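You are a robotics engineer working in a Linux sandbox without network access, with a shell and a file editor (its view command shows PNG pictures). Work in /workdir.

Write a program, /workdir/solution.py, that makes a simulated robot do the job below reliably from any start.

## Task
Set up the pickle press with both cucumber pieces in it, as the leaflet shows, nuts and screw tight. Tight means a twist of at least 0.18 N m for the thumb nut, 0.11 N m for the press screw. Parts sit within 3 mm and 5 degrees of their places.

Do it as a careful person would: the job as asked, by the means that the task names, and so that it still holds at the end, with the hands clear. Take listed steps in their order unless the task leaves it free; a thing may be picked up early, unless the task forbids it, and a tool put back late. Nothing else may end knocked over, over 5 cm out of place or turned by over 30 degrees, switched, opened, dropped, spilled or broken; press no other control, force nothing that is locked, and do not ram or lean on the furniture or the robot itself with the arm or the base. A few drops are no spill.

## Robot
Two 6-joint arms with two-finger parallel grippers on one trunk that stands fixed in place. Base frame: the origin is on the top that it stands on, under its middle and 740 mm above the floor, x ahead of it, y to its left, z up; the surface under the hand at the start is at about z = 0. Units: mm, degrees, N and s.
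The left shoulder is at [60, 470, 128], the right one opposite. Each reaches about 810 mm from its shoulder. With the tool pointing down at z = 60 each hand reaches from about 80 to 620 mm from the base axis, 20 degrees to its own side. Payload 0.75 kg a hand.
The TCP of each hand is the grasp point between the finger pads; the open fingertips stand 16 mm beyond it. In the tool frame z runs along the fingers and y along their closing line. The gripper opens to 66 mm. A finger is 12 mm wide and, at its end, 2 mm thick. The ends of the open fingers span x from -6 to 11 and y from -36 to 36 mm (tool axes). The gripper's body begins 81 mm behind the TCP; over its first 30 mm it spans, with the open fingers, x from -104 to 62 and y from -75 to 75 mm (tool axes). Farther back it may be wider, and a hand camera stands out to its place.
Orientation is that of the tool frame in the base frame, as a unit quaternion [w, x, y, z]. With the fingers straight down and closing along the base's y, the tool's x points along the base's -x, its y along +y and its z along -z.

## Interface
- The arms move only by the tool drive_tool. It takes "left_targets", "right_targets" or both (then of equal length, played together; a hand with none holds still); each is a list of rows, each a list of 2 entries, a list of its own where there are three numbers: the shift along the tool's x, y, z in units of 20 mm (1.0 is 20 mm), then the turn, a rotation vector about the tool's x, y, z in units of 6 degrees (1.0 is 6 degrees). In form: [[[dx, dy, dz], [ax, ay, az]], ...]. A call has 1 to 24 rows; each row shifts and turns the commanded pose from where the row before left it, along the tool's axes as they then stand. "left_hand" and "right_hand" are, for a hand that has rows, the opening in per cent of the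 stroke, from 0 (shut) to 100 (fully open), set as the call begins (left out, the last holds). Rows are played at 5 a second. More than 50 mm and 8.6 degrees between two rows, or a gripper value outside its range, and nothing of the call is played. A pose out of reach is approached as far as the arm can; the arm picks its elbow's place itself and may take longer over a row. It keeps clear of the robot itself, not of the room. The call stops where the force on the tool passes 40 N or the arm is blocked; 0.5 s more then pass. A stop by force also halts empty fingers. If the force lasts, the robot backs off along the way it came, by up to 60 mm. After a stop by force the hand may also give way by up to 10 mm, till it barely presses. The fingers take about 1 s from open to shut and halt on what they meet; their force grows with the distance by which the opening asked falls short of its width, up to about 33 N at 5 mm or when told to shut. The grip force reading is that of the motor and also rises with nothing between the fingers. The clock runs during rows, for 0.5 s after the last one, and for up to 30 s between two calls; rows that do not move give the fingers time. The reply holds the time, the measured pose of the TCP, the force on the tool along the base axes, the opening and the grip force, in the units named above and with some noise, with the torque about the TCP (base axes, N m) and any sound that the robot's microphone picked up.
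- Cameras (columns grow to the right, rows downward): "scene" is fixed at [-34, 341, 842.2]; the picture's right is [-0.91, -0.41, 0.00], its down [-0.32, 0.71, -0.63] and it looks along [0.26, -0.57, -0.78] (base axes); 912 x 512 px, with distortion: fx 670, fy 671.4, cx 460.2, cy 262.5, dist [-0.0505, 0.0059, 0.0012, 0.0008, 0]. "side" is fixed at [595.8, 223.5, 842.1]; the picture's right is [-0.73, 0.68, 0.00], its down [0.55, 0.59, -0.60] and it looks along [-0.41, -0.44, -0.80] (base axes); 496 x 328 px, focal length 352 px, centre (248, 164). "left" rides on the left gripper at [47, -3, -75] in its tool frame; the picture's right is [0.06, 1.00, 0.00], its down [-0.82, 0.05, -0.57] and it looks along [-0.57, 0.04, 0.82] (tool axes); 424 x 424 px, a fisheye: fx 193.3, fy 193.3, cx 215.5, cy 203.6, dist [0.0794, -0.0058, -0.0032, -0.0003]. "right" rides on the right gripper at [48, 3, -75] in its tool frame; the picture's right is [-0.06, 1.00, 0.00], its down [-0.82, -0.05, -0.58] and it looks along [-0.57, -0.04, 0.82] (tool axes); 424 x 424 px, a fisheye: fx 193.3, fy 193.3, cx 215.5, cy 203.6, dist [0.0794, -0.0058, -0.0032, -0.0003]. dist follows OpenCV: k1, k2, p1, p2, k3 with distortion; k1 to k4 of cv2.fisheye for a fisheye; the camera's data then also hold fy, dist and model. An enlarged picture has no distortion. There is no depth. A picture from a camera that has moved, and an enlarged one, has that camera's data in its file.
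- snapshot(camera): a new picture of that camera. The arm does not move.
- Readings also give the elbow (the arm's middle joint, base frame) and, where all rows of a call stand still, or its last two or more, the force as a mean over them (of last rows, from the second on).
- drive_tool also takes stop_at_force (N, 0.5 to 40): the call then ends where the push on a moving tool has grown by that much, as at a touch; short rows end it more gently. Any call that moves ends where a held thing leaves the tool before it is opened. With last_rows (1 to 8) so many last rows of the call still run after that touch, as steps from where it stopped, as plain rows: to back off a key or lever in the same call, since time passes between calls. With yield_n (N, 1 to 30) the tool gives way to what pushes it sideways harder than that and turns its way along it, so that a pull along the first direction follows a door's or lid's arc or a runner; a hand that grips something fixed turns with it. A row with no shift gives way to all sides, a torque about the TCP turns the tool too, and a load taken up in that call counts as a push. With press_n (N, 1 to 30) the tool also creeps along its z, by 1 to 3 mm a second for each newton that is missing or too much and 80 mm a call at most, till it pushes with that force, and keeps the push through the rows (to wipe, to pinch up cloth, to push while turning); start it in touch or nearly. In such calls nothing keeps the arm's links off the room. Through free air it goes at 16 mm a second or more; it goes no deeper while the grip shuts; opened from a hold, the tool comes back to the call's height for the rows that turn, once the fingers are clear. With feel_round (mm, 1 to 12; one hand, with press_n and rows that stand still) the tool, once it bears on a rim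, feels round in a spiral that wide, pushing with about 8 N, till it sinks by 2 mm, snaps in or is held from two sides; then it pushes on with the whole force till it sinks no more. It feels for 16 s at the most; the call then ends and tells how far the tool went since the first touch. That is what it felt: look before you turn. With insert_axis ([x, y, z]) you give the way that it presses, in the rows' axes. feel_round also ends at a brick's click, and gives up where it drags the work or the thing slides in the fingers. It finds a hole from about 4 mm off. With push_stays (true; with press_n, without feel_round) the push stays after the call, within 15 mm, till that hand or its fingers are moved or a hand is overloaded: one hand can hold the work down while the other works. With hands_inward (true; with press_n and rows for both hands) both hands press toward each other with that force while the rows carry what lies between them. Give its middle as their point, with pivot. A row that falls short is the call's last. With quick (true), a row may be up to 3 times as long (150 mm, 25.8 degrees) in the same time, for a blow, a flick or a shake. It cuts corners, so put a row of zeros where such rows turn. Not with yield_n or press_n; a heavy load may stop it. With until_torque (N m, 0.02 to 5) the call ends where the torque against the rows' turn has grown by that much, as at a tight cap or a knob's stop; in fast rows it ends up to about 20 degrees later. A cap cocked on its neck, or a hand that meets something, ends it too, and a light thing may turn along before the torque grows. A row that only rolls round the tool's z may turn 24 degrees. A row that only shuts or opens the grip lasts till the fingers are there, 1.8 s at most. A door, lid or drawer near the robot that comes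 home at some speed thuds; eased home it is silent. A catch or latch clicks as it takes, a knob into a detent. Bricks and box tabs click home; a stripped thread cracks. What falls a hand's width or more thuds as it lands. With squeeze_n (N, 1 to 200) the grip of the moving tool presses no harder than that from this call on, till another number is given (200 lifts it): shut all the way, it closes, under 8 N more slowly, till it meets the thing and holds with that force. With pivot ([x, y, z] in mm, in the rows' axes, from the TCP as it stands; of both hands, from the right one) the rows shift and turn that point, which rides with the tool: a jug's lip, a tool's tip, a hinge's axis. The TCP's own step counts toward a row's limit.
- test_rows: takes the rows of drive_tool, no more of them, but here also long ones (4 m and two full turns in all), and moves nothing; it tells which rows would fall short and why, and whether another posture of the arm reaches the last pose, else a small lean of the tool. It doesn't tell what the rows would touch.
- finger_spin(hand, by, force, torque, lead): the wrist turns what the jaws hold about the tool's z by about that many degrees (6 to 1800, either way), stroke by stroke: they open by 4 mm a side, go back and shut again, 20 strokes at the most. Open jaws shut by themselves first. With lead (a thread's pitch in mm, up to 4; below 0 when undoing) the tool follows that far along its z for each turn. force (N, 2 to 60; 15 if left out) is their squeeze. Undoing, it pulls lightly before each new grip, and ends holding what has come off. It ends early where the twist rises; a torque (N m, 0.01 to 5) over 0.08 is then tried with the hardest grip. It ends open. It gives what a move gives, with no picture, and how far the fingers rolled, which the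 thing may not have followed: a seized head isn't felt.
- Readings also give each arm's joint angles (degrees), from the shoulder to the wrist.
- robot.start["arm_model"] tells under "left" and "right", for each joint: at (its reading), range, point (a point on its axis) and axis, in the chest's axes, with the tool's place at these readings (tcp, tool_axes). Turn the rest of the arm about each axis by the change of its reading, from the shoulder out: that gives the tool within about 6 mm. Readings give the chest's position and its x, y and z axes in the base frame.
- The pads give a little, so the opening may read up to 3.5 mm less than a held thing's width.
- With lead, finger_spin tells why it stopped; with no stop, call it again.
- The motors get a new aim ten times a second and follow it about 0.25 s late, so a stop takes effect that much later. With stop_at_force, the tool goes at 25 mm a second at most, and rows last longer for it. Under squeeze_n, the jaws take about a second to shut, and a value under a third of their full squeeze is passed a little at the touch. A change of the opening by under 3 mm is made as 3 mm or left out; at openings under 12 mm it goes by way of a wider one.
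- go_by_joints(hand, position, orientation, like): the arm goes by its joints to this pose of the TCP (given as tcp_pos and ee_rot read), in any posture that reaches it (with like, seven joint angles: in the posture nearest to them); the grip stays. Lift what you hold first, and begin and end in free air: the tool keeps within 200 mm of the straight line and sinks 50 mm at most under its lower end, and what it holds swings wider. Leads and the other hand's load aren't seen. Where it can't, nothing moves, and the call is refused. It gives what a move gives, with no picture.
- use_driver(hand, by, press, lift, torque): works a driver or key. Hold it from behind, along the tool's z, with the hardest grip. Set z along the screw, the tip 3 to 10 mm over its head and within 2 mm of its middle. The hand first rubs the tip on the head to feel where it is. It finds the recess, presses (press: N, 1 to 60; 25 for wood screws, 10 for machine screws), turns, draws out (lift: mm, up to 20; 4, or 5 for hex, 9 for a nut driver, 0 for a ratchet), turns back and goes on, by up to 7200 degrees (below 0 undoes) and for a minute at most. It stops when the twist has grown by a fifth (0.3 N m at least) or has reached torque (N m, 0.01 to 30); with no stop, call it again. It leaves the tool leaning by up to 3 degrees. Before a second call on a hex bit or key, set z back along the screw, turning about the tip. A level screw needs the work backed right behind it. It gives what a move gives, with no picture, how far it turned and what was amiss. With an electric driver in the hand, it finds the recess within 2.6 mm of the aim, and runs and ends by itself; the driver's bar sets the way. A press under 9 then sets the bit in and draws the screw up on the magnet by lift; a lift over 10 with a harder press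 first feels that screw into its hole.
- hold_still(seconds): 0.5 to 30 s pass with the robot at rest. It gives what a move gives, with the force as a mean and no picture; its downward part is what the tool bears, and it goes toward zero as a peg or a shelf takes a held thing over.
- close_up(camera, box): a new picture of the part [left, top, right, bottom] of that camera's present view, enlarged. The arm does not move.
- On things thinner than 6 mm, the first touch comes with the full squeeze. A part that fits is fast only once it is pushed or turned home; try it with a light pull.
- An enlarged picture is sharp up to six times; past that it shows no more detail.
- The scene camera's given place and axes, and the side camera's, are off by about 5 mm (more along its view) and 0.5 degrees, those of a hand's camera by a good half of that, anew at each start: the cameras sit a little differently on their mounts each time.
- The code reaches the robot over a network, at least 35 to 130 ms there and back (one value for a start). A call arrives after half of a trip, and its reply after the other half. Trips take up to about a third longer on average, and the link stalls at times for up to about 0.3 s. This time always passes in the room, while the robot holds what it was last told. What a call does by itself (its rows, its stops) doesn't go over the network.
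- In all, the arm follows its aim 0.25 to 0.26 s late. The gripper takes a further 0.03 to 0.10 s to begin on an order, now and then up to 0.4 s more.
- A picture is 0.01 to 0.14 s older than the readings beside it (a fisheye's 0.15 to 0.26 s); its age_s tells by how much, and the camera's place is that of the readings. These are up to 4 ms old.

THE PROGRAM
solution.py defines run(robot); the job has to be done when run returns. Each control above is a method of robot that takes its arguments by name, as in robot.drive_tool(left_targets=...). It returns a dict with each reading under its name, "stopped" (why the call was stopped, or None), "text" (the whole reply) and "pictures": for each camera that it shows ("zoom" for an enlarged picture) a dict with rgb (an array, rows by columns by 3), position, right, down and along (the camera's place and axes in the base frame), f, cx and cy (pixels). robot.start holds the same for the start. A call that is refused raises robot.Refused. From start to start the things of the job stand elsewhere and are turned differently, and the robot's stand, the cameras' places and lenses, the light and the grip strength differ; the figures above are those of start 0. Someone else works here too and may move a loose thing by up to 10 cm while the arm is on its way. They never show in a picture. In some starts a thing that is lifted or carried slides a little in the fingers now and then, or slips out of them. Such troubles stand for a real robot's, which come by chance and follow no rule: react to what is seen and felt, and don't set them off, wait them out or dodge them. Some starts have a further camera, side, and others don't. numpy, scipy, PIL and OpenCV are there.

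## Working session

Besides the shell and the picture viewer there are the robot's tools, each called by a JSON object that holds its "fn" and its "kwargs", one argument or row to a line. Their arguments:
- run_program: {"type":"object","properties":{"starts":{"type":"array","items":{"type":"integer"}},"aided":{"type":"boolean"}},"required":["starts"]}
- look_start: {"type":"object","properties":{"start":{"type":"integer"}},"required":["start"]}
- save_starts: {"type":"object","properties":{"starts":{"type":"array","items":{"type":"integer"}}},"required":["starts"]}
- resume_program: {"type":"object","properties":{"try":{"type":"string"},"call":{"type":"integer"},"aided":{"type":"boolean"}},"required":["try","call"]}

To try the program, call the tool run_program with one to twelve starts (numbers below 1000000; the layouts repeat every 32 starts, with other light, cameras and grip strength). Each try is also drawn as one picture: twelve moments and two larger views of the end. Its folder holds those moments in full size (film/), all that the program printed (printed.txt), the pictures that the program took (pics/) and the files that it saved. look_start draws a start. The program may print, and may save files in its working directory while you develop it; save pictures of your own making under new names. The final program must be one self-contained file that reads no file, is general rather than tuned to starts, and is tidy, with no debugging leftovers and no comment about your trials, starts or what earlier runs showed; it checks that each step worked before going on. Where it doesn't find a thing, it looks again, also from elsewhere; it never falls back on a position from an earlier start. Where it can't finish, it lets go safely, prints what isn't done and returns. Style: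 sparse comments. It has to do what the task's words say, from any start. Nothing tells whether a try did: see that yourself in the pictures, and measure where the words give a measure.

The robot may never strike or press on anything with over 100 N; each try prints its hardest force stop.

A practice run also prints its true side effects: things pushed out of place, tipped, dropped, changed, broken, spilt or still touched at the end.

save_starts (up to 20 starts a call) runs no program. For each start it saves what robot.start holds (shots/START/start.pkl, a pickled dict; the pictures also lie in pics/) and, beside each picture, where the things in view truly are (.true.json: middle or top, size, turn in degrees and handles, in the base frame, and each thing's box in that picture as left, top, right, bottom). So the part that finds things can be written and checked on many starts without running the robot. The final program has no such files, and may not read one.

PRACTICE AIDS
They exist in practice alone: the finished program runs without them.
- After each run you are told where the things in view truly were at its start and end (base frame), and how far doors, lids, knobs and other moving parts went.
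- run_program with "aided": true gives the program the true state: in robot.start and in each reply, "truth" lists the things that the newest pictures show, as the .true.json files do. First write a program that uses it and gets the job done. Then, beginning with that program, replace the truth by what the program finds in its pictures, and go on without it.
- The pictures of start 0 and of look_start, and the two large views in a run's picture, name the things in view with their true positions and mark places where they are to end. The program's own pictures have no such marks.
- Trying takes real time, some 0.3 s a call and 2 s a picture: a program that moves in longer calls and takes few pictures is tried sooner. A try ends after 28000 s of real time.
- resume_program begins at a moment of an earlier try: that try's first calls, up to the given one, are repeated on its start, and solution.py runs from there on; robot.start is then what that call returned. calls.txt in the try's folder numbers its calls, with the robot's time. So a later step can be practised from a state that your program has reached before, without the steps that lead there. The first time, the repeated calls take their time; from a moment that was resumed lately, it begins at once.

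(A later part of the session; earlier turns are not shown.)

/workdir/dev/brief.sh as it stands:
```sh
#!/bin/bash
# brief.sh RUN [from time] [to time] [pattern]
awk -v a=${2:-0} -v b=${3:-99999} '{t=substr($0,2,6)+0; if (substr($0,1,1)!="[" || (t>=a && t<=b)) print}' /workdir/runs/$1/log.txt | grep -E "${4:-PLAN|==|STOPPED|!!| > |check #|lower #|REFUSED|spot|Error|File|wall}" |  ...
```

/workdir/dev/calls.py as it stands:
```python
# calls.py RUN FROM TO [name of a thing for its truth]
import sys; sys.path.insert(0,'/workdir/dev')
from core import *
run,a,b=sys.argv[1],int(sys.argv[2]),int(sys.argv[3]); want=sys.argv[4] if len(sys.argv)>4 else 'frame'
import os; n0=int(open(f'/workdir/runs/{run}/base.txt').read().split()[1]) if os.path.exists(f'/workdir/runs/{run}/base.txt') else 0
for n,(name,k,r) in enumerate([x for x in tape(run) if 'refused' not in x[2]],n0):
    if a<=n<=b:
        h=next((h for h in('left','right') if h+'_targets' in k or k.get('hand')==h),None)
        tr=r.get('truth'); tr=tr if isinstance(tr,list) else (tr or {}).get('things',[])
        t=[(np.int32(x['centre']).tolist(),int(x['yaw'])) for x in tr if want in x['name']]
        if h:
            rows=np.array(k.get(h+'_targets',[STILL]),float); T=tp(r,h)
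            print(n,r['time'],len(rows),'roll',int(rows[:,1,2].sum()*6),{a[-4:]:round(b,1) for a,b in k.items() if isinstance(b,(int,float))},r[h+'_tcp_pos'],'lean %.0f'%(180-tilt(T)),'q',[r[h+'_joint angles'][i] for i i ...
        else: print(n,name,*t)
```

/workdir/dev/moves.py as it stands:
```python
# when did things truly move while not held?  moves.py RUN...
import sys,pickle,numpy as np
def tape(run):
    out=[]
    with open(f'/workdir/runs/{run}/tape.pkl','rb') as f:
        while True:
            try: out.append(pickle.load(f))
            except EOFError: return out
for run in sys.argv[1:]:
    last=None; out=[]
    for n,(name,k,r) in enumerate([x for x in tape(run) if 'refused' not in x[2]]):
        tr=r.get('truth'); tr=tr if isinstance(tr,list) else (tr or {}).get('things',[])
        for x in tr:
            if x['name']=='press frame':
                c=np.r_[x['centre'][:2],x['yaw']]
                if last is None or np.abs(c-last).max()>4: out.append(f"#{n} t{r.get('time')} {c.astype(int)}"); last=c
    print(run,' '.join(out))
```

{"fn": "run_program", "kwargs": {
  "starts": [88,89,90,91,92,93,94,95,96,97,98,99],
  "aided": true
}}

```text
start 88: the program ran to its end; ended at 843 s after 498 calls; force stops 2, the hardest at 44 N; side effects: none; picture: runs/039_start88/film.png
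truly, at the start (base frame, mm): enamel dish middle [470.0, 185.0, 25.0], turned 2.0 degrees; cucumber piece middle [154.0, 39.0, 15.0], turned 114.0 degrees; cucumber piece middle [443.0, 50.0, 15.0], turned -28.0 degrees; drop lid middle [433.0, -372.0, 15.0], turned 123.0 degrees; yoke bar middle [272.0, -104.0, 8.0], turned -91.0 degrees; thumb nut middle [143.0, -237.0, 8.0], turned -111.0 degrees; thumb nut middle [218.0, -379.0, 8.0], turned -35.0 degrees; press screw middle [146.0, -113.0, 21.0], turned -1.0 degrees; bamboo board middle [275.0, 95.0, 5.0], turned -90.0 degrees; screw stand middle [300.0, -298.0, 11.0], turned -90.0 degrees; press frame middle [395.0, -120.0, 62.0], turned -90.0 degrees; leaflet middle [614.0, -120.0, 133.0], turned -90.0 degrees; new cartridge middle [335.0, 300.0, 38.0], turned 90.0 degrees; lock knob middle [355.0, 470.0, 159.0], turned -90.0 degrees; sealing collar middle [355.0, 470.0, 116.0], turned -90.0 degrees; filter housing middle [355.0, 470.0, 87.0], turned 90.0 degrees
truly, at the end (base frame, mm): enamel dish middle [356.0, -111.0, 47.0], turned -78.0 degrees; cucumber piece middle [338.0, -113.0, 41.0], turned 103.0 degrees; cucumber piece middle [379.0, -101.0, 41.0], turned -78.0 degrees; drop lid middle [356.0, -111.0, 71.0], turned -78.0 degrees; yoke bar middle [355.0, -111.0, 100.0], turned 102.0 degrees; thumb nut middle [373.0, -199.0, 116.0], turned 149.0 degrees; thumb nut middle [337.0, -23.0, 116.0], turned 5.0 degrees; press screw middle [355.0, -111.0, 117.0], turned -24.0 degrees; lock knob middle [355.0, 470.0, 159.0], turned -90.0 degrees; filter housing middle [355.0, 470.0, 87.0], turned 90.0 degrees; stained cartridge middle [355.0, 470.0, 70.0], turned 90.0 degrees; new cartridge middle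 [335.0, 300.0, 38.0], turned 90.0 degrees; screw stand middle [300.0, -298.0, 11.0], turned -90.0 degrees; steel tray middle [335.0, 660.0, 14.0], turned -90.0 degrees; leaflet middle [614.0, 500.0, 133.0], turned -90.0 degrees; press frame middle [355.0, -111.0, 62.0], turned -78.0 degrees

start 89: the program ran to its end; ended at 752 s after 439 calls; force stops 0; side effects: none; picture: runs/039_start89/film.png
truly, at the start (base frame, mm): enamel dish middle [354.0, 156.0, 25.0], turned 80.0 degrees; cucumber piece middle [108.0, 209.0, 15.0], turned -46.0 degrees; cucumber piece middle [223.0, 79.0, 21.0], turned -87.0 degrees; drop lid middle [373.0, -272.0, 15.0], turned -65.0 degrees; yoke bar middle [140.0, -90.0, 8.0], turned 55.0 degrees; thumb nut middle [100.0, -242.0, 8.0], turned 67.0 degrees; thumb nut middle [349.0, -390.0, 8.0], turned 30.0 degrees; press screw middle [168.0, -323.0, 21.0], turned -66.0 degrees; press frame middle [345.0, -70.0, 62.0], turned -90.0 degrees; screw stand middle [250.0, -248.0, 11.0], turned -90.0 degrees; bamboo board middle [192.0, 78.0, 5.0], turned -87.0 degrees; leaflet middle [571.0, -91.0, 133.0], turned -90.0 degrees; new cartridge middle [285.0, 350.0, 38.0], turned 90.0 degrees
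truly, at the end (base frame, mm): enamel dish middle [343.0, -72.0, 47.0], turned 88.0 degrees; cucumber piece middle [368.0, -72.0, 41.0], turned -92.0 degrees; cucumber piece middle [322.0, -69.0, 41.0], turned -92.0 degrees; drop lid middle [343.0, -73.0, 71.0], turned -90.0 degrees; yoke bar middle [344.0, -71.0, 100.0], turned 87.0 degrees; thumb nut middle [339.0, -161.0, 116.0], turned 13.0 degrees; thumb nut middle [347.0, 19.0, 116.0], turned 65.0 degrees; press screw middle [344.0, -71.0, 117.0], turned -169.0 degrees; lock knob middle [305.0, 520.0, 159.0], turned -90.0 degrees; filter housing middle [305.0, 520.0, 87.0], turned 90.0 degrees; new cartridge middle [285.0, 350.0, 38.0], turned 90.0 degrees; stained cartridge middle [305.0, 520.0, 70.0], turned 90.0 degrees; screw stand middle [250.0, -248.0, 11.0], turned -90.0 degrees; leaflet middle [564.0, 550.0, 133.0], turned -90.0 degrees; press frame middle [343.0, -71.0, 62.0], turned -92.0 degrees; steel tray middle [285.0, 710.0, 14.0], turned -90.0 degrees

start 90: the program ran to its end; ended at 754 s after 466 calls; force stops 0; side effects: none; picture: runs/039_start90/film.png
truly, at the start (base frame, mm): enamel dish middle [425.0, 135.0, 25.0], turned -141.0 degrees; cucumber piece middle [196.0, 208.0, 15.0], turned 148.0 degrees; cucumber piece middle [171.0, -54.0, 21.0], turned -114.0 degrees; drop lid middle [178.0, -331.0, 15.0], turned 5.0 degrees; yoke bar middle [282.0, -125.0, 8.0], turned 94.0 degrees; thumb nut middle [171.0, -187.0, 8.0], turned 167.0 degrees; thumb nut middle [371.0, -364.0, 8.0], turned 142.0 degrees; press screw middle [389.0, -482.0, 21.0], turned 105.0 degrees; screw stand middle [300.0, -298.0, 11.0], turned -90.0 degrees; press frame middle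 [395.0, -120.0, 62.0], turned -90.0 degrees; bamboo board middle [156.0, -14.0, 5.0], turned -114.0 degrees; new cartridge middle [335.0, 300.0, 38.0], turned 90.0 degrees; leaflet middle [614.0, -120.0, 133.0], turned -90.0 degrees; lock knob middle [355.0, 470.0, 159.0], turned -90.0 degrees; sealing collar middle [355.0, 470.0, 116.0], turned -90.0 degrees; filter housing middle [355.0, 470.0, 87.0], turned 90.0 degrees
truly, at the end (base frame, mm): enamel dish middle [384.0, -123.0, 47.0], turned 95.0 degrees; cucumber piece middle [407.0, -117.0, 41.0], turned 95.0 degrees; cucumber piece middle [361.0, -123.0, 41.0], turned -84.0 degrees; drop lid middle [383.0, -124.0, 71.0], turned 95.0 degrees; yoke bar middle [383.0, -124.0, 100.0], turned 95.0 degrees; thumb nut middle [391.0, -214.0, 116.0], turned 52.0 degrees; thumb nut middle [376.0, -34.0, 116.0], turned 179.0 degrees; press screw middle [383.0, -124.0, 117.0], turned -47.0 degrees; lock knob middle [355.0, 470.0, 159.0], turned -90.0 degrees; filter housing middle [355.0, 470.0, 87.0], turned 90.0 degrees; stained cartridge middle [355.0, 470.0, 70.0], turned 90.0 degrees; new cartridge middle [335.0, 300.0, 38.0], turned 90.0 degrees; screw stand middle [300.0, -298.0, 11.0], turned -90.0 degrees; leaflet middle [614.0, 500.0, 133.0], turned -90.0 degrees; steel tray middle [335.0, 660.0, 14.0], turned -90.0 degrees; press frame middle [383.0, -124.0, 62.0], turned -85.0 degrees

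start 91: the program ran to its end; ended at 774 s after 467 calls; force stops 0; side effects: none; picture: runs/039_start91/film.png
truly, at the start (base frame, mm): enamel dish middle [356.0, 135.0, 25.0], turned 78.0 degrees; cucumber piece middle [193.0, 54.0, 21.0], turned 92.0 degrees; cucumber piece middle [139.0, 109.0, 15.0], turned 75.0 degrees; drop lid middle [417.0, -415.0, 15.0], turned 131.0 degrees; yoke bar middle [202.0, -126.0, 8.0], turned -87.0 degrees; thumb nut middle [105.0, -328.0, 8.0], turned 104.0 degrees; thumb nut middle [133.0, -222.0, 8.0], turned 110.0 degrees; press screw middle [120.0, -3.0, 21.0], turned -19.0 degrees; bamboo board middle [225.0, 95.0, 5.0], turned -90.0 degrees; new cartridge middle [285.0, 300.0, 38.0], turned 90.0 degrees; screw stand middle [250.0, -298.0, 11.0], turned -90.0 degrees; press frame middle [345.0, -120.0, 62.0], turned -90.0 degrees; leaflet middle [560.0, -99.0, 133.0], turned -93.0 degrees; lock knob middle [305.0, 470.0, 159.0], turned -90.0 degrees; sealing collar middle [305.0, 470.0, 116.0], turned -90.0 degrees; filter housing middle [305.0, 470.0, 87.0], turned 90.0 degrees
truly, at the end (base frame, mm): enamel dish middle [338.0, -119.0, 47.0], turned 92.0 degrees; cucumber piece middle [313.0, -120.0, 41.0], turned 92.0 degrees; cucumber piece middle [362.0, -121.0, 41.0], turned 92.0 degrees; drop lid middle [335.0, -118.0, 71.0], turned -88.0 degrees; yoke bar middle [338.0, -118.0, 100.0], turned -88.0 degrees; thumb nut middle [335.0, -29.0, 116.0], turned 84.0 degrees; thumb nut middle [341.0, -209.0, 116.0], turned 53.0 degrees; press screw middle [338.0, -118.0, 117.0], turned -63.0 degrees; lock knob middle [305.0, 470.0, 159.0], turned -90.0 degrees; filter housing middle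 [305.0, 470.0, 87.0], turned 90.0 degrees; stained cartridge middle [305.0, 470.0, 70.0], turned 90.0 degrees; new cartridge middle [285.0, 300.0, 38.0], turned 90.0 degrees; screw stand middle [250.0, -298.0, 11.0], turned -90.0 degrees; leaflet middle [564.0, 500.0, 133.0], turned -90.0 degrees; press frame middle [338.0, -119.0, 62.0], turned -88.0 degrees; bamboo board middle [225.0, 95.0, 5.0], turned -90.0 degrees

start 92: the program ran to its end; ended at 923 s after 513 calls; force stops 0; side effects: none; picture: runs/039_start92/film.png
truly, at the start (base frame, mm): enamel dish middle [371.0, 115.0, 25.0], turned -1.0 degrees; cucumber piece middle [94.0, 202.0, 15.0], turned 37.0 degrees; cucumber piece middle [321.0, 231.0, 15.0], turned 151.0 degrees; drop lid middle [39.0, -233.0, 15.0], turned -7.0 degrees; yoke bar middle [117.0, -29.0, 8.0], turned -97.0 degrees; thumb nut middle [456.0, -357.0, 8.0], turned -65.0 degrees; thumb nut middle [187.0, -110.0, 8.0], turned 108.0 degrees; press screw middle [355.0, -265.0, 21.0], turned -41.0 degrees; press frame middle [345.0, -70.0, 62.0], turned -90.0 degrees; screw stand middle [250.0, -248.0, 11.0], turned -90.0 degrees; new cartridge middle [285.0, 350.0, 38.0], turned 90.0 degrees; bamboo board middle [225.0, 145.0, 5.0], turned -90.0 degrees; leaflet middle [568.0, -72.0, 133.0], turned -91.0 degrees; sealing collar middle [305.0, 520.0, 116.0], turned -90.0 degrees; filter housing middle [305.0, 520.0, 87.0], turned 90.0 degrees; stained cartridge middle [305.0, 520.0, 70.0], turned 90.0 degrees
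truly, at the end (base frame, mm): enamel dish middle [349.0, -67.0, 47.0], turned 92.0 degrees; cucumber piece middle [324.0, -66.0, 41.0], turned 92.0 degrees; drop lid middle [347.0, -66.0, 71.0], turned -88.0 degrees; yoke bar middle [349.0, -67.0, 100.0], turned -88.0 degrees; thumb nut middle [346.0, 22.0, 116.0], turned -70.0 degrees; thumb nut middle [351.0, -158.0, 116.0], turned 64.0 degrees; press screw middle [349.0, -67.0, 117.0], turned -156.0 degrees; new cartridge middle [285.0, 350.0, 38.0], turned 90.0 degrees; screw stand middle [250.0, -248.0, 11.0], turned -90.0 degrees; leaflet middle [564.0, 550.0, 133.0], turned -90.0 degrees; bamboo board middle [225.0, 145.0, 5.0], turned -90.0 degrees; press frame middle [348.0, -68.0, 62.0], turned -88.0 degrees

start 93: the program ran to its end; ended at 690 s after 417 calls; force stops 0; side effects: none; picture: runs/039_start93/film.png
truly, at the start (base frame, mm): enamel dish middle [425.0, 71.0, 25.0], turned 172.0 degrees; cucumber piece middle [277.0, 60.0, 21.0], turned 87.0 degrees; cucumber piece middle [149.0, 128.0, 15.0], turned -14.0 degrees; drop lid middle [441.0, -316.0, 15.0], turned -71.0 degrees; yoke bar middle [221.0, -89.0, 8.0], turned -91.0 degrees; thumb nut middle [185.0, -306.0, 8.0], turned -162.0 degrees; thumb nut middle [245.0, -486.0, 8.0], turned -89.0 degrees; press screw middle [365.0, -453.0, 21.0], turned -79.0 degrees; bamboo board middle [276.0, 102.0, 5.0], turned -88.0 degrees; press frame middle [395.0, -120.0, 62.0], turned -90.0 degrees; screw stand middle [300.0, -298.0, 11.0], turned -90.0 degrees; new cartridge middle [335.0, 300.0, 38.0], turned 90.0 degrees; leaflet middle [614.0, -120.0, 133.0], turned -90.0 degrees
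truly, at the end (base frame, mm): enamel dish middle [379.0, -121.0, 47.0], turned -87.0 degrees; cucumber piece middle [357.0, -121.0, 41.0], turned 92.0 degrees; cucumber piece middle [403.0, -119.0, 41.0], turned -87.0 degrees; drop lid middle [379.0, -121.0, 71.0], turned -86.0 degrees; yoke bar middle [378.0, -121.0, 100.0], turned -87.0 degrees; thumb nut middle [374.0, -32.0, 116.0], turned -54.0 degrees; thumb nut middle [383.0, -211.0, 116.0], turned -62.0 degrees; press screw middle [378.0, -121.0, 117.0], turned -162.0 degrees; lock knob middle [355.0, 470.0, 159.0], turned -90.0 degrees; filter housing middle [355.0, 470.0, 87.0], turned 90.0 degrees; new cartridge middle [335.0, 300.0, 38.0], turned 90.0 degrees; screw stand middle [300.0, -298.0, 11.0], turned -90.0 degrees; leaflet middle [614.0, 500.0, 133.0], turned -90.0 degrees; press frame middle [378.0, -121.0, 62.0], turned -87.0 degrees; bamboo board middle [276.0, 102.0, 5.0], turned -88.0 degrees

start 94: the program ran to its end; ended at 753 s after 452 calls; force stops 0; side effects: none; picture: runs/039_start94/film.png
truly, at the start (base frame, mm): enamel dish middle [423.0, 137.0, 25.0], turned -84.0 degrees; cucumber piece middle [157.0, 26.0, 15.0], turned -131.0 degrees; cucumber piece middle [120.0, 166.0, 15.0], turned -14.0 degrees; drop lid middle [516.0, -350.0, 15.0], turned -101.0 degrees; yoke bar middle [168.0, -110.0, 8.0], turned -162.0 degrees; thumb nut middle [265.0, -496.0, 8.0], turned -72.0 degrees; thumb nut middle [274.0, -391.0, 8.0], turned 52.0 degrees; press screw middle [390.0, -410.0, 21.0], turned -74.0 degrees; press frame middle [395.0, -120.0, 62.0], turned -90.0 degrees; bamboo board middle [275.0, 95.0, 5.0], turned -90.0 degrees; screw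 stand middle [300.0, -298.0, 11.0], turned -90.0 degrees; leaflet middle [595.0, -43.0, 133.0], turned -92.0 degrees; new cartridge middle [335.0, 300.0, 38.0], turned 90.0 degrees; lock knob middle [355.0, 470.0, 159.0], turned -90.0 degrees; sealing collar middle [355.0, 470.0, 116.0], turned -90.0 degrees; filter housing middle [355.0, 470.0, 87.0], turned 90.0 degrees
truly, at the end (base frame, mm): enamel dish middle [374.0, -119.0, 47.0], turned -91.0 degrees; cucumber piece middle [350.0, -116.0, 41.0], turned -91.0 degrees; cucumber piece middle [396.0, -114.0, 41.0], turned -91.0 degrees; drop lid middle [373.0, -118.0, 71.0], turned -91.0 degrees; yoke bar middle [374.0, -120.0, 100.0], turned -91.0 degrees; thumb nut middle [376.0, -29.0, 116.0], turned -93.0 degrees; thumb nut middle [372.0, -209.0, 116.0], turned 28.0 degrees; press screw middle [374.0, -120.0, 117.0], turned -65.0 degrees; lock knob middle [355.0, 470.0, 159.0], turned -90.0 degrees; filter housing middle [355.0, 470.0, 87.0], turned 90.0 degrees; stained cartridge middle [355.0, 470.0, 70.0], turned 90.0 degrees; new cartridge middle [335.0, 300.0, 38.0], turned 90.0 degrees; screw stand middle [300.0, -298.0, 11.0], turned -90.0 degrees; leaflet middle [614.0, 500.0, 133.0], turned -90.0 degrees; press frame middle [374.0, -119.0, 62.0], turned -91.0 degrees; steel tray middle [335.0, 660.0, 14.0], turned -90.0 degrees

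start 95: the program ran to its end; ended at 757 s after 455 calls; force stops 0; side effects: none; picture: runs/039_start95/film.png
truly, at the start (base frame, mm): enamel dish middle [444.0, 149.0, 25.0], turned -85.0 degrees; cucumber piece middle [264.0, 93.0, 21.0], turned -91.0 degrees; cucumber piece middle [219.0, -137.0, 15.0], turned 112.0 degrees; drop lid middle [154.0, -318.0, 15.0], turned -79.0 degrees; yoke bar middle [97.0, -35.0, 8.0], turned -89.0 degrees; thumb nut middle [314.0, -408.0, 8.0], turned -14.0 degrees; thumb nut middle [381.0, -525.0, 8.0], turned 115.0 degrees; press screw middle [433.0, -416.0, 21.0], turned -39.0 degrees; lock knob middle [355.0, 470.0, 159.0], turned -90.0 degrees; sealing collar middle [355.0, 470.0, 116.0], turned -90.0 degrees; filter housing middle [355.0, 470.0, 87.0], turned 90.0 degrees; stained cartridge middle [355.0, 470.0, 70.0], turned 90.0 degrees; leaflet middle [614.0, 500.0, 133.0], turned -90.0 degrees; new cartridge middle [335.0, 300.0, 38.0], turned 90.0 degrees; steel tray middle [335.0, 660.0, 14.0], turned -90.0 degrees; screw stand middle [300.0, -298.0, 11.0], turned -90.0 degrees
truly, at the end (base frame, mm): enamel dish middle [387.0, -121.0, 47.0], turned -89.0 degrees; cucumber piece middle [366.0, -124.0, 41.0], turned -89.0 degrees; cucumber piece middle [411.0, -121.0, 41.0], turned 91.0 degrees; drop lid middle [388.0, -122.0, 71.0], turned -88.0 degrees; yoke bar middle [386.0, -121.0, 100.0], turned -89.0 degrees; thumb nut middle [388.0, -210.0, 116.0], turned 3.0 degrees; thumb nut middle [383.0, -31.0, 116.0], turned 139.0 degrees; press screw middle [386.0, -121.0, 117.0], turned -158.0 degrees; lock knob middle [355.0, 470.0, 159.0], turned -90.0 degrees; filter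 housing middle [355.0, 470.0, 87.0], turned 90.0 degrees; stained cartridge middle [355.0, 470.0, 70.0], turned 90.0 degrees; new cartridge middle [335.0, 300.0, 38.0], turned 90.0 degrees; screw stand middle [300.0, -298.0, 11.0], turned -90.0 degrees; leaflet middle [614.0, 500.0, 133.0], turned -90.0 degrees; press frame middle [386.0, -120.0, 62.0], turned -89.0 degrees; bamboo board middle [295.0, 92.0, 5.0], turned -91.0 degrees

start 96: the program ran to its end; ended at 698 s after 418 calls; force stops 0; side effects: none; picture: runs/039_start96/film.png
truly, at the start (base frame, mm): enamel dish middle [412.0, 57.0, 25.0], turned 92.0 degrees; cucumber piece middle [198.0, -188.0, 15.0], turned -81.0 degrees; cucumber piece middle [219.0, -11.0, 21.0], turned -105.0 degrees; drop lid middle [370.0, -448.0, 15.0], turned 161.0 degrees; yoke bar middle [269.0, -195.0, 8.0], turned -83.0 degrees; thumb nut middle [164.0, -303.0, 8.0], turned -12.0 degrees; thumb nut middle [147.0, -366.0, 8.0], turned 79.0 degrees; press screw middle [388.0, -335.0, 21.0], turned -5.0 degrees; bamboo board middle [189.0, -3.0, 5.0], turned -105.0 degrees; screw stand middle [300.0, -348.0, 11.0], turned -90.0 degrees; press frame middle [395.0, -170.0, 62.0], turned -90.0 degrees; new cartridge middle [335.0, 250.0, 38.0], turned 90.0 degrees; leaflet middle [582.0, -160.0, 133.0], turned -92.0 degrees; lock knob middle [355.0, 420.0, 159.0], turned -90.0 degrees; sealing collar middle [355.0, 420.0, 116.0], turned -90.0 degrees; filter housing middle [355.0, 420.0, 87.0], turned 90.0 degrees
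truly, at the end (base frame, mm): enamel dish middle [375.0, -166.0, 47.0], turned 90.0 degrees; cucumber piece middle [399.0, -163.0, 41.0], turned -90.0 degrees; cucumber piece middle [352.0, -163.0, 41.0], turned -90.0 degrees; drop lid middle [373.0, -167.0, 71.0], turned -91.0 degrees; yoke bar middle [374.0, -165.0, 100.0], turned -90.0 degrees; thumb nut middle [374.0, -256.0, 116.0], turned -54.0 degrees; thumb nut middle [375.0, -76.0, 116.0], turned 79.0 degrees; press screw middle [374.0, -165.0, 117.0], turned -60.0 degrees; lock knob middle [355.0, 420.0, 159.0], turned -90.0 degrees; filter housing middle [355.0, 420.0, 87.0], turned 90.0 degrees; stained cartridge middle [355.0, 420.0, 70.0], turned 90.0 degrees; screw stand middle [300.0, -348.0, 11.0], turned -90.0 degrees; new cartridge middle [335.0, 250.0, 38.0], turned 90.0 degrees; press frame middle [375.0, -166.0, 62.0], turned -90.0 degrees; leaflet middle [614.0, 450.0, 133.0], turned -90.0 degrees; leaflet middle [582.0, -160.0, 133.0], turned -92.0 degrees

start 97: the program ran to its end; ended at 801 s after 475 calls; force stops 0; side effects: none; picture: runs/039_start97/film.png
truly, at the start (base frame, mm): enamel dish middle [323.0, 177.0, 25.0], turned -119.0 degrees; cucumber piece middle [42.0, 169.0, 18.0], turned -164.0 degrees; cucumber piece middle [152.0, 192.0, 22.0], turned -39.0 degrees; drop lid middle [340.0, -340.0, 15.0], turned -84.0 degrees; yoke bar middle [126.0, 14.0, 8.0], turned 65.0 degrees; thumb nut middle [158.0, -370.0, 8.0], turned -143.0 degrees; thumb nut middle [13.0, -309.0, 8.0], turned -44.0 degrees; press screw middle [79.0, -168.0, 21.0], turned -45.0 degrees; new cartridge middle [235.0, 350.0, 38.0], turned 90.0 degrees; leaflet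 middle [517.0, -62.0, 133.0], turned -91.0 degrees; lock knob middle [255.0, 520.0, 159.0], turned -117.0 degrees; screw stand middle [200.0, -248.0, 11.0], turned -90.0 degrees; bamboo board middle [133.0, 215.0, 5.0], turned -53.0 degrees; filter housing middle [256.0, 521.0, 87.0], turned 107.0 degrees; leaflet middle [514.0, 550.0, 133.0], turned -90.0 degrees; press frame middle [295.0, -70.0, 62.0], turned -90.0 degrees
truly, at the end (base frame, mm): enamel dish middle [293.0, -68.0, 47.0], turned -93.0 degrees; cucumber piece middle [269.0, -69.0, 41.0], turned 87.0 degrees; cucumber piece middle [317.0, -70.0, 41.0], turned -93.0 degrees; drop lid middle [294.0, -67.0, 71.0], turned -92.0 degrees; yoke bar middle [293.0, -68.0, 100.0], turned 87.0 degrees; thumb nut middle [288.0, -158.0, 116.0], turned -102.0 degrees; thumb nut middle [296.0, 22.0, 116.0], turned 47.0 degrees; press screw middle [293.0, -68.0, 117.0], turned -153.0 degrees; lock knob middle [255.0, 520.0, 159.0], turned -117.0 degrees; filter housing middle [256.0, 521.0, 87.0], turned 107.0 degrees; stained cartridge middle [255.0, 520.0, 70.0], turned 90.0 degrees; new cartridge middle [235.0, 350.0, 38.0], turned 90.0 degrees; screw stand middle [200.0, -248.0, 11.0], turned -90.0 degrees; leaflet middle [514.0, 550.0, 133.0], turned -90.0 degrees; bamboo board middle [133.0, 215.0, 5.0], turned -52.0 degrees; press frame middle [292.0, -68.0, 62.0], turned -93.0 degrees

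start 98: the program ran to its end; ended at 177 s after 72 calls; force stops 0; side effects: press dish is still touched; picture: runs/039_start98/film.png
truly, at the start (base frame, mm): enamel dish middle [359.0, 136.0, 25.0], turned -88.0 degrees; cucumber piece middle [26.0, 130.0, 15.0], turned 152.0 degrees; cucumber piece middle [293.0, 252.0, 15.0], turned -162.0 degrees; drop lid middle [425.0, -290.0, 15.0], turned -7.0 degrees; yoke bar middle [222.0, -81.0, 8.0], turned -78.0 degrees; thumb nut middle [103.0, -110.0, 8.0], turned -40.0 degrees; thumb nut middle [233.0, -362.0, 8.0], turned -5.0 degrees; press screw middle [147.0, -254.0, 21.0], turned 162.0 degrees; screw stand middle [250.0, -248.0, 11.0], turned -90.0 degrees; press frame middle [345.0, -70.0, 62.0], turned -90.0 degrees; bamboo board middle [225.0, 145.0, 5.0], turned -90.0 degrees; leaflet middle [549.0, 14.0, 133.0], turned -86.0 degrees; new cartridge middle [285.0, 350.0, 38.0], turned 90.0 degrees; lock knob middle [305.0, 520.0, 159.0], turned -90.0 degrees; sealing collar middle [305.0, 520.0, 116.0], turned -90.0 degrees; filter housing middle [305.0, 520.0, 87.0], turned 90.0 degrees
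truly, at the end (base frame, mm): enamel dish middle [342.0, 405.0, 285.0], turned -43.0 degrees; cucumber piece middle [26.0, 130.0, 15.0], turned 152.0 degrees; cucumber piece middle [293.0, 252.0, 15.0], turned -162.0 degrees; drop lid middle [440.0, -363.0, 15.0], turned 28.0 degrees; yoke bar middle [222.0, -81.0, 8.0], turned -78.0 degrees; thumb nut middle [103.0, -110.0, 8.0], turned -40.0 degrees; thumb nut middle [233.0, -362.0, 8.0], turned -5.0 degrees; press screw middle [147.0, -254.0, 21.0], turned 162.0 degrees; lock knob middle [305.0, 520.0, 159.0], turned -90.0 degrees; sealing collar middle [305.0, 520.0, 116.0], turned -90.0 degrees; filter housing middle [305.0, 520.0, 87.0], turned 90.0 degrees; new cartridge middle [285.0, 350.0, 38.0], turned 90.0 degrees; stained cartridge middle [305.0, 520.0, 70.0], turned 90.0 degrees; bamboo board middle [225.0, 145.0, 5.0], turned -90.0 degrees; leaflet middle [549.0, 14.0, 133.0], turned -86.0 degrees; press frame middle [355.0, -222.0, 62.0], turned -102.0 degrees

start 99: the program ran to its end; ended at 794 s after 455 calls; force stops 0; side effects: none; picture: runs/039_start99/film.png
truly, at the start (base frame, mm): enamel dish middle [447.0, 219.0, 25.0], turned 10.0 degrees; cucumber piece middle [245.0, 263.0, 15.0], turned -2.0 degrees; cucumber piece middle [350.0, 109.0, 15.0], turned 171.0 degrees; drop lid middle [298.0, -360.0, 15.0], turned 17.0 degrees; yoke bar middle [235.0, -72.0, 8.0], turned -90.0 degrees; thumb nut middle [133.0, -34.0, 8.0], turned 127.0 degrees; thumb nut middle [103.0, -342.0, 8.0], turned 59.0 degrees; press screw middle [128.0, -222.0, 21.0], turned 118.0 degrees; press frame middle [345.0, -70.0, 62.0], turned -90.0 degrees; screw stand middle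 [250.0, -248.0, 11.0], turned -90.0 degrees; bamboo board middle [225.0, 145.0, 5.0], turned -90.0 degrees; leaflet middle [552.0, -112.0, 133.0], turned -90.0 degrees; new cartridge middle [285.0, 350.0, 38.0], turned 90.0 degrees; lock knob middle [305.0, 520.0, 159.0], turned -90.0 degrees; filter housing middle [305.0, 520.0, 87.0], turned 90.0 degrees; stained cartridge middle [305.0, 520.0, 70.0], turned 90.0 degrees
truly, at the end (base frame, mm): enamel dish middle [345.0, -70.0, 47.0], turned -90.0 degrees; cucumber piece middle [368.0, -65.0, 41.0], turned -90.0 degrees; cucumber piece middle [324.0, -68.0, 41.0], turned 91.0 degrees; drop lid middle [346.0, -70.0, 71.0], turned 90.0 degrees; yoke bar middle [345.0, -70.0, 100.0], turned -90.0 degrees; thumb nut middle [344.0, 19.0, 116.0], turned 153.0 degrees; thumb nut middle [343.0, -161.0, 116.0], turned 47.0 degrees; press screw middle [345.0, -70.0, 117.0], turned -178.0 degrees; lock knob middle [305.0, 520.0, 159.0], turned -90.0 degrees; filter housing middle [305.0, 520.0, 87.0], turned 90.0 degrees; stained cartridge middle [305.0, 520.0, 70.0], turned 90.0 degrees; new cartridge middle [285.0, 350.0, 38.0], turned 90.0 degrees; screw stand middle [250.0, -248.0, 11.0], turned -90.0 degrees; leaflet middle [564.0, 550.0, 133.0], turned -90.0 degrees; bamboo board middle [225.0, 145.0, 5.0], turned -90.0 degrees; press frame middle [344.0, -71.0, 62.0], turned -90.0 degrees
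```

```bash
cd /workdir; python3 dev/moves.py $(ls runs | grep ^039); dev/brief.sh 039_start98 100 9999 . | cut -c1-210 | head -40; for r in $(ls runs | grep ^039); do echo $r $(grep -c "PLAN" runs/$r/log.txt) $(grep "TIGHTEN" runs/$r/log.txt | awk '{for(i=1;i<=NF;i++) if($i=="M") printf "%s/%s ", $(i-3), $(i+1)}') $(grep -c "left the tool" runs/$r/log.txt) $(grep -c FIND_FRAME runs/$r/log.txt); done
```

```text
039_start88 #0 t0.0 [ 395 -120  -90] #58 t133.1 [ 369 -113  -76] #217 t381.2 [ 362 -109  -77] #243 t429.9 [ 357 -107  -77] #340 t593.8 [ 355 -112  -78]
039_start89 #0 t0.0 [345 -70 -90] #226 t413.1 [344 -76 -93] #297 t529.5 [343 -71 -92]
039_start90 #0 t0.0 [ 395 -120  -90] #312 t511.4 [ 390 -123  -88] #338 t566.4 [ 385 -124  -86]
039_start91 #0 t0.0 [ 345 -120  -90] #327 t551.8 [ 340 -119  -89]
039_start92 #0 t0.0 [345 -70 -90]
039_start93 #0 t0.0 [ 395 -120  -90] #208 t348.1 [ 388 -120  -88] #232 t399.7 [ 382 -120  -86]
039_start94 #0 t0.0 [ 395 -120  -90] #248 t436.4 [ 392 -125  -92] #340 t580.5 [ 382 -121  -92] #354 t609.5 [ 375 -119  -91]
039_start95 #5 t8.4 [ 395 -120  -90] #308 t525.3 [ 389 -120  -90]
039_start96 #0 t0.0 [ 395 -170  -90] #282 t482.1 [ 388 -170  -93] #300 t517.5 [ 382 -168  -92] #313 t544.9 [ 376 -166  -91]
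039_start97 #0 t0.0 [295 -70 -90] #240 t439.2 [297 -65 -89] #371 t646.5 [292 -68 -93]
039_start98 #0 t0.0 [345 -70 -90] #59 t142.6 [ 354 -222 -102]
039_start99 #0 t0.0 [345 -70 -90]
[124.3] == checkpoint survey call 51
[124.3] PLAN dish [359.5 136.72 0.28] left final=True cost 2.6 lean 0 G [20. 41. 42.] goal [346.52 -68.55 22.27] tilt 0>0
[130.7] refit #54 True dish [360.54 137.85 0.56] h92.0 t0.1 s0.92/153 TRUE [359.0, 136.0, 25.0] -88.0 0
[135.5] picked #57 w 2.4 off [-0.7 -0.04 -1.96 -0.01 -0.19 0.13]
[142.6] refit #61 True dish [352.28 -72.97 64.06] h92.6 t28.9 s0.95/117 TRUE [350.0, -63.0, 85.0] -87.0 29
[142.6] inspect #61 w 2.5 off [-9.95 1.16 -18.58 -0.65 -29.59 -1.29] dish [352.28 -72.97 64.06] h92.6 t28.9 s0.95/117 TRUE [350.0, -63.0, 85.0] -87.0 29
[142.6] refit #61 False frame [346.56 -68.56 0.27] h90.3 t0.1 s0.87/3568 TRUE [355.0, -222.0, 62.0] -102.0 0
[152.3] refit #64 True frame [364.14 -188.03 0.71] h77.6 t0.1 s0.48/76 TRUE [355.0, -222.0, 62.0] -102.0 0
[158.0] refit #66 False frame [346.56 -68.56 0.27] h90.3 t0.1 s0.48/76 TRUE [355.0, -222.0, 62.0] -102.0 0
[165.5] refit #68 True frame [365.1 -189.81 -1.89] h77.5 t0.1 s0.45/107 TRUE [355.0, -222.0, 62.0] -102.0 0
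[171.1] refit #70 True frame [364.75 -185.16 0.44] h77.8 t0.1 s0.51/90 TRUE [355.0, -222.0, 62.0] -102.0 0
[177.2] refit #72 True frame [365.22 -187.45 -1.19] h77.3 t0.1 s0.54/81 TRUE [355.0, -222.0, 62.0] -102.0 0
[177.2] !! find_frame Failed the press frame was not found again 1584
[177.2] Traceback (most recent call last):
 File "trial", line 15, in run
 File "solution.py", line 1784, in seat_dish
 self.bring(dish, lambda: halves(self.room.frame.T @ shift(z=SEAT_Z)), put)
 ~~~~~~~~~~^^^^^^^^^^^^^^^^^^^^^^^^^^^^^^^^^^^^^^^^^^^^^^^^^^^^^^^^^^^^^^^^
 File "solution.py", line 1657, in bring
 elif put(move.arm, move.grip, inv(self.room.frame.T) @ move.goal):
 ~~~^^^^^^^^^^^^^^^^^^^^^^^^^^^^^^^^^^^^^^^^^^^^^^^^^^^^^^^^^
 File "solution.py", line 1779, in put
 self.build_in(arm, grip, place, 25, SEAT_TOP - SEAT_Z, FAIR * (0.9, 0.9, 1, 1, 1, 0.6), 8)
 ~~~~~~~~~~~~~^^^^^^^^^^^^^^^^^^^^^^^^^^^^^^^^^^^^^^^^^^^^^^^^^^^^^^^^^^^^^^^^^^^^^^^^^^^^^
 File "solution.py", line 1602, in build_in
 self.hover(arm, grip, place, height, aside)
 ~~~~~~~~~~^^^^^^^^^^^^^^^^^^^^^^^^^^^^^^^^^
 File "solution.py", line 1593, in hover
 self.find_frame(arm)
 ~~~~~~~~~~~~~~~^^^^^
 File "hooks", line 39, in g
 File "solution.py", line 1584, in find_frame
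 raise Failed("the press frame was not found again")
<run_path>.Failed: the press frame was not found again
[177.2] wall 338
039_start88 13 True/0.37 True/0.33 True/0.49 1 1
039_start89 8 True/0.41 True/0.35 True/0.54 0 2
039_start90 10 True/0.3 True/0.36 True/0.53 0 1
039_start91 11 True/0.31 True/0.32 True/0.45 0 0
039_start92 12 True/0.39 True/0.32 True/0.41 2 2
039_start93 8 True/0.42 True/0.35 True/0.41 0 1
039_start94 9 True/0.33 True/0.4 True/0.47 0 0
039_start95 9 True/0.35 True/0.37 True/0.63 0 3
039_start96 9 True/0.33 True/0.37 True/0.38 0 1
039_start97 11 True/0.34 True/0.38 True/0.53 0 3
039_start98 1 0 0
039_start99 9 True/0.37 True/0.4 True/0.38 0 1
```

```bash
cd /workdir && for r in 039_start98 039_start88 035_start84; do python3 dev/calls.py $r 53 60 | cut -c1-200;  dev/brief.sh $r 100 160 "PLAN|inspect|picked|STOP" | head -5; done; grep -h "inspect.* dish" runs/03[459]*/log.txt | cut -c1-120 | awk '{print}' | sed 's/  */ /g' | cut -d' ' -f3-14 | head -50
```

```text
53 snapshot ([345, -70, 62], -90)
54 close_up ([345, -70, 62], -90)
55 132.4 3 roll 0 {'hand': 39.4} [316.7, 152.8, 73.9] lean 2 q [15.1, 100.3, -34.4] w 26.0 F [0.5, -0.6, 1.1] ([345, -70, 62], -90)
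56 134.1 5 roll 0 {} [316.7, 154.5, 42.5] lean 2 q [17.6, 103.3, -34.4] w 26.0 F [0.1, -0.3, 1.9] ([345, -70, 62], -90)
57 135.5 2 roll 0 {'ze_n': 200, 'hand': 0.0} [316.7, 154.8, 40.9] lean 2 q [17.8, 103.3, -34.2] w 2.4 F [-1.7, 1.7, 2.4] ([345, -70, 62], -90)
58 136.7 3 roll 0 {} [315.8, 156.2, 47.1] lean 2 q [17.3, 102.6, -34.4] w 2.4 F [-0.3, -1.1, -4.1] ([345, -70, 62], -90)
59 142.6 20 roll 3 {} [307.2, -46.4, 87.5] lean 2 q [52.5, 33.0, -21.1] w 2.5 F [-5.0, 14.3, -0.8] ([354, -222, 62], -102)
60 snapshot ([354, -222, 62], -102)
[124.3] PLAN dish [359.5 136.72 0.28] left final=True cost 2.6 lean 0 G [20. 41. 42.] goal [346.52 -68.55 22.27] tilt 0>0
[135.5] picked #57 w 2.4 off [-0.7 -0.04 -1.96 -0.01 -0.19 0.13]
[142.6] inspect #61 w 2.5 off [-9.95 1.16 -18.58 -0.65 -29.59 -1.29] dish [352.28 -72.97 64.06] h92.6 t28.9 s0.95/117 TRUE [350.0, -63.0, 85.0] -87.0 29
53 121.0 3 roll 0 {} [454.0, 146.4, 65.6] lean 28 q [24.4, 92.3, 61.5] w 26.0 F [0.2, -1.1, 2.1] ([395, -120, 62], -90)
54 122.4 4 roll 0 {} [464.3, 149.1, 38.2] lean 28 q [28.2, 91.6, 62.4] w 26.0 F [-4.7, 3.4, 0.0] ([395, -120, 62], -90)
55 123.5 3 roll 0 {} [467.9, 146.1, 42.6] lean 28 q [28.2, 90.8, 62.0] w 26.0 F [-2.6, 3.8, 0.9] ([395, -120, 62], -90)
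56 124.9 2 roll 0 {'ze_n': 200, 'hand': 0.0} [468.3, 146.0, 42.8] lean 28 q [28.2, 90.7, 62.1] w 2.5 F [-3.7, 4.4, 0.4] ([395, -120, 62], -90)
57 126.4 4 roll 0 {} [468.9, 146.9, 50.4] lean 28 q [27.6, 90.1, 61.3] w 2.5 F [-0.2, 0.4, -6.0] ([395, -120, 62], -90)
58 133.1 24 roll 85 {} [357.2, -112.2, 83.4] lean 26 q [54.3, 34.1, -37.4] w 2.5 F [-5.8, 9.8, -3.0] ([369, -113, 62], -76)
59 134.0 2 roll 0 {} [357.2, -112.4, 83.6] lean 26 q [54.3, 34.0, -37.4] w 2.5 F [-5.7, 9.9, -3.3] ([369, -113, 62], -76)
60 snapshot ([369, -113, 62], -76)
[113.5] PLAN dish [473.61 181.72 0.27] left final=True cost 9.1 lean 28 G [-5.63 -41. 43.12] goal [398.15 -123.81 22.13] tilt 0>0
[124.9] picked #56 w 2.5 off [0.32 0.01 -0.47 0.03 -0.05 0.1 ]
[134.0] inspect #61 w 2.5 off [3.17 0.03 3.21 0.32 0.85 -0.39] dish [399.24 -120.77 39.87] h-89.8 t1.7 s0.93/109 TRUE [396.0, -120.0, 63.0] -90.0 2
[156.7] inspect #71 w 2.5 off [2.72 -0.09 3.8 0.49 0.13 -0.41] dish [371.99 -115.89 49.24] h-76.2 t0.9 s0.94/109 TRUE [369.0, -114.0, 73.0] -76.0 1
53 118.2 3 roll 0 {} [415.6, 205.8, 72.1] lean 18 q [13.2, 105.5, 32.3] w 26.0 F [-0.1, -0.5, 1.9] ([395, -70, 62], -90)
54 119.6 4 roll 0 {} [422.8, 204.5, 46.5] lean 17 q [16.8, 105.6, 32.4] w 26.0 F [1.0, 0.2, 2.3] ([395, -70, 62], -90)
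55 121.0 2 roll 0 {'ze_n': 200, 'hand': 0.0} [423.2, 205.2, 46.1] lean 17 q [16.8, 105.6, 32.7] w 2.5 F [-2.7, 1.8, 6.0] ([395, -70, 62], -90)
56 122.2 3 roll 0 {} [419.0, 207.6, 50.1] lean 16 q [16.2, 105.6, 32.5] w 2.5 F [0.0, -1.2, -5.4] ([395, -70, 62], -90)
57 128.3 24 roll 72 {} [351.1, -67.2, 88.1] lean 15 q [48.4, 41.9, -30.9] w 2.5 F [0.1, -0.1, 0.3] ([366, -62, 62], -74)
58 snapshot ([366, -62, 62], -74)
59 close_up ([366, -62, 62], -74)
60 134.4 24 roll -39 {} [306.9, 392.5, 292.1] lean 3 q [-18.6, 97.0, -30.9] w 2.5 F [4.0, -2.2, 0.3]
[110.3] PLAN dish [435.02 248.91 0.56] left final=True cost 4.7 lean 16 G [3.31 41. 42.98] goal [396.21 -69.71 22.02]
[121.0] picked #55 w 2.5 off [0.18 0.13 1.19 -0.14 -0.24 0.19]
[128.3] inspect #59 w 2.5 off [2.1 0.41 9.06 0.02 1.13 -0.12] dish [395.12 -67.04 37.56] h90.7 t1.6 s0.92/114 TRUE [393.0, -68.0, 62.0] -90.0 2
[149.4] inspect #68 w 2.5 off [1.65 0.02 9.13 0.52 0.32 -0.24] dish [363.96 -51.04 38.71] h104.7 t0.8 s0.92/114 TRUE [363.0, -51.0, 63.0] -76.0 1
inspect #64 w 2.5 off [-0.42 1.07 -3.26 0.4 0.28 -0.48] dish
inspect #61 w 2.5 off [ 5.17 -0.14 4.46 0.17 2.28 -0.43]
inspect #62 w 2.5 off [ 3.17 0.26 0.94 0.61 0.25 -0.3
inspect #65 w 2.7 off [-1.86 0.24 1.18 0.22 0.13 0.09] dish
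inspect #61 w 2.4 off [14.86 0.22 6.41 0.9 22.97 -0.34] dish
inspect #63 w 2.4 off [ 0.05 -0.01 -0.97 0.07 -0.64 -0.16]
inspect #60 w 2.6 off [-0.56 0.27 -0.82 0.25 0.02 -0.11] dish
inspect #63 w 2.4 off [ 1.61 0.08 -0.8 0.33 0.23 -0.
inspect #58 w 2.4 off [-1.91 -0.06 -1.19 0.52 0.99 -0.27] dish
inspect #65 w 2.4 off [ 9.27 0.47 5.32 -0.32 16.18 -0.27]
inspect #85 w 2.4 off [-1.37 0.26 -0.65 0.13 -0.75 -0.69] dish
inspect #68 w 2.4 off [-1.39 -0.82 -0.49 0.99 0.9 0.08] dish
inspect #82 w 2.4 off [ 7.04 -0.59 9.47 0.82 5.46 0.1
inspect #68 w 2.4 off [ 1.52 -0.17 -0.13 0.4 -0.11 -0.54]
inspect #65 w 2.4 off [ 3.48 0.29 -0.52 0.09 3.43 -0.1
inspect #63 w 2.5 off [-0.01 0.45 -2.57 0.24 -0.11 -0.53] dish
inspect #61 w 2.3 off [ 0.49 0.21 -1.78 0.32 0.59 -0.01]
inspect #59 w 2.5 off [ 2.1 0.41 9.06 0.02 1.13 -0.12]
inspect #68 w 2.5 off [ 1.65 0.02 9.13 0.52 0.32 -0.24]
inspect #62 w 2.4 off [10.37 0.07 2.23 0.28 17.7 -0.23] dish
inspect #66 w 2.6 off [ 0.27 0.03 -0.67 0.44 -0.07 -0.33]
inspect #63 w 2.5 off [ 1.92 -0.15 -1.48 -0.25 1.06 -0.32]
inspect #61 w 2.5 off [ 3.17 0.03 3.21 0.32 0.85 -0.39]
inspect #71 w 2.5 off [ 2.72 -0.09 3.8 0.49 0.13 -0.41]
inspect #61 w 2.6 off [-0.22 0.09 -0.96 0.32 -0.23 -0.16] dish
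inspect #59 w 2.3 off [ 1.32 0.39 -0.68 -0.01 0.69 -0.49]
inspect #65 w 2.4 off [ 1.23 -0.28 -0.63 -0.05 0.71 -0.34]
inspect #62 w 2.6 off [ 0.34 0.8 1.6 -0.13 2.33 -0.33]
inspect #60 w 2.7 off [-0.35 -0.03 0.54 0.46 0.23 -0.18] dish
inspect #62 w 2.6 off [ 1.31 0.11 -0.8 0.26 0.35 -0.57]
inspect #86 w 2.6 off [-1.07 -0.15 -0.1 0.44 -1.13 -0.54] dish
inspect #58 w 2.4 off [ 1.95 0.08 -0.03 0.35 0.48 -0.45]
inspect #60 w 2.5 off [-1.96 0.03 -1.61 0.23 -0.81 -0.93] dish
inspect #60 w 2.7 off [14.2 0.16 -0.15 0.54 23.15 -0.05] dish
inspect #61 w 2.5 off [ -9.95 1.16 -18.58 -0.65 -29.59 -1.29]
inspect #62 w 2.6 off [-0.02 0.47 -0.31 -0.33 -1.12 0.31] dish
```

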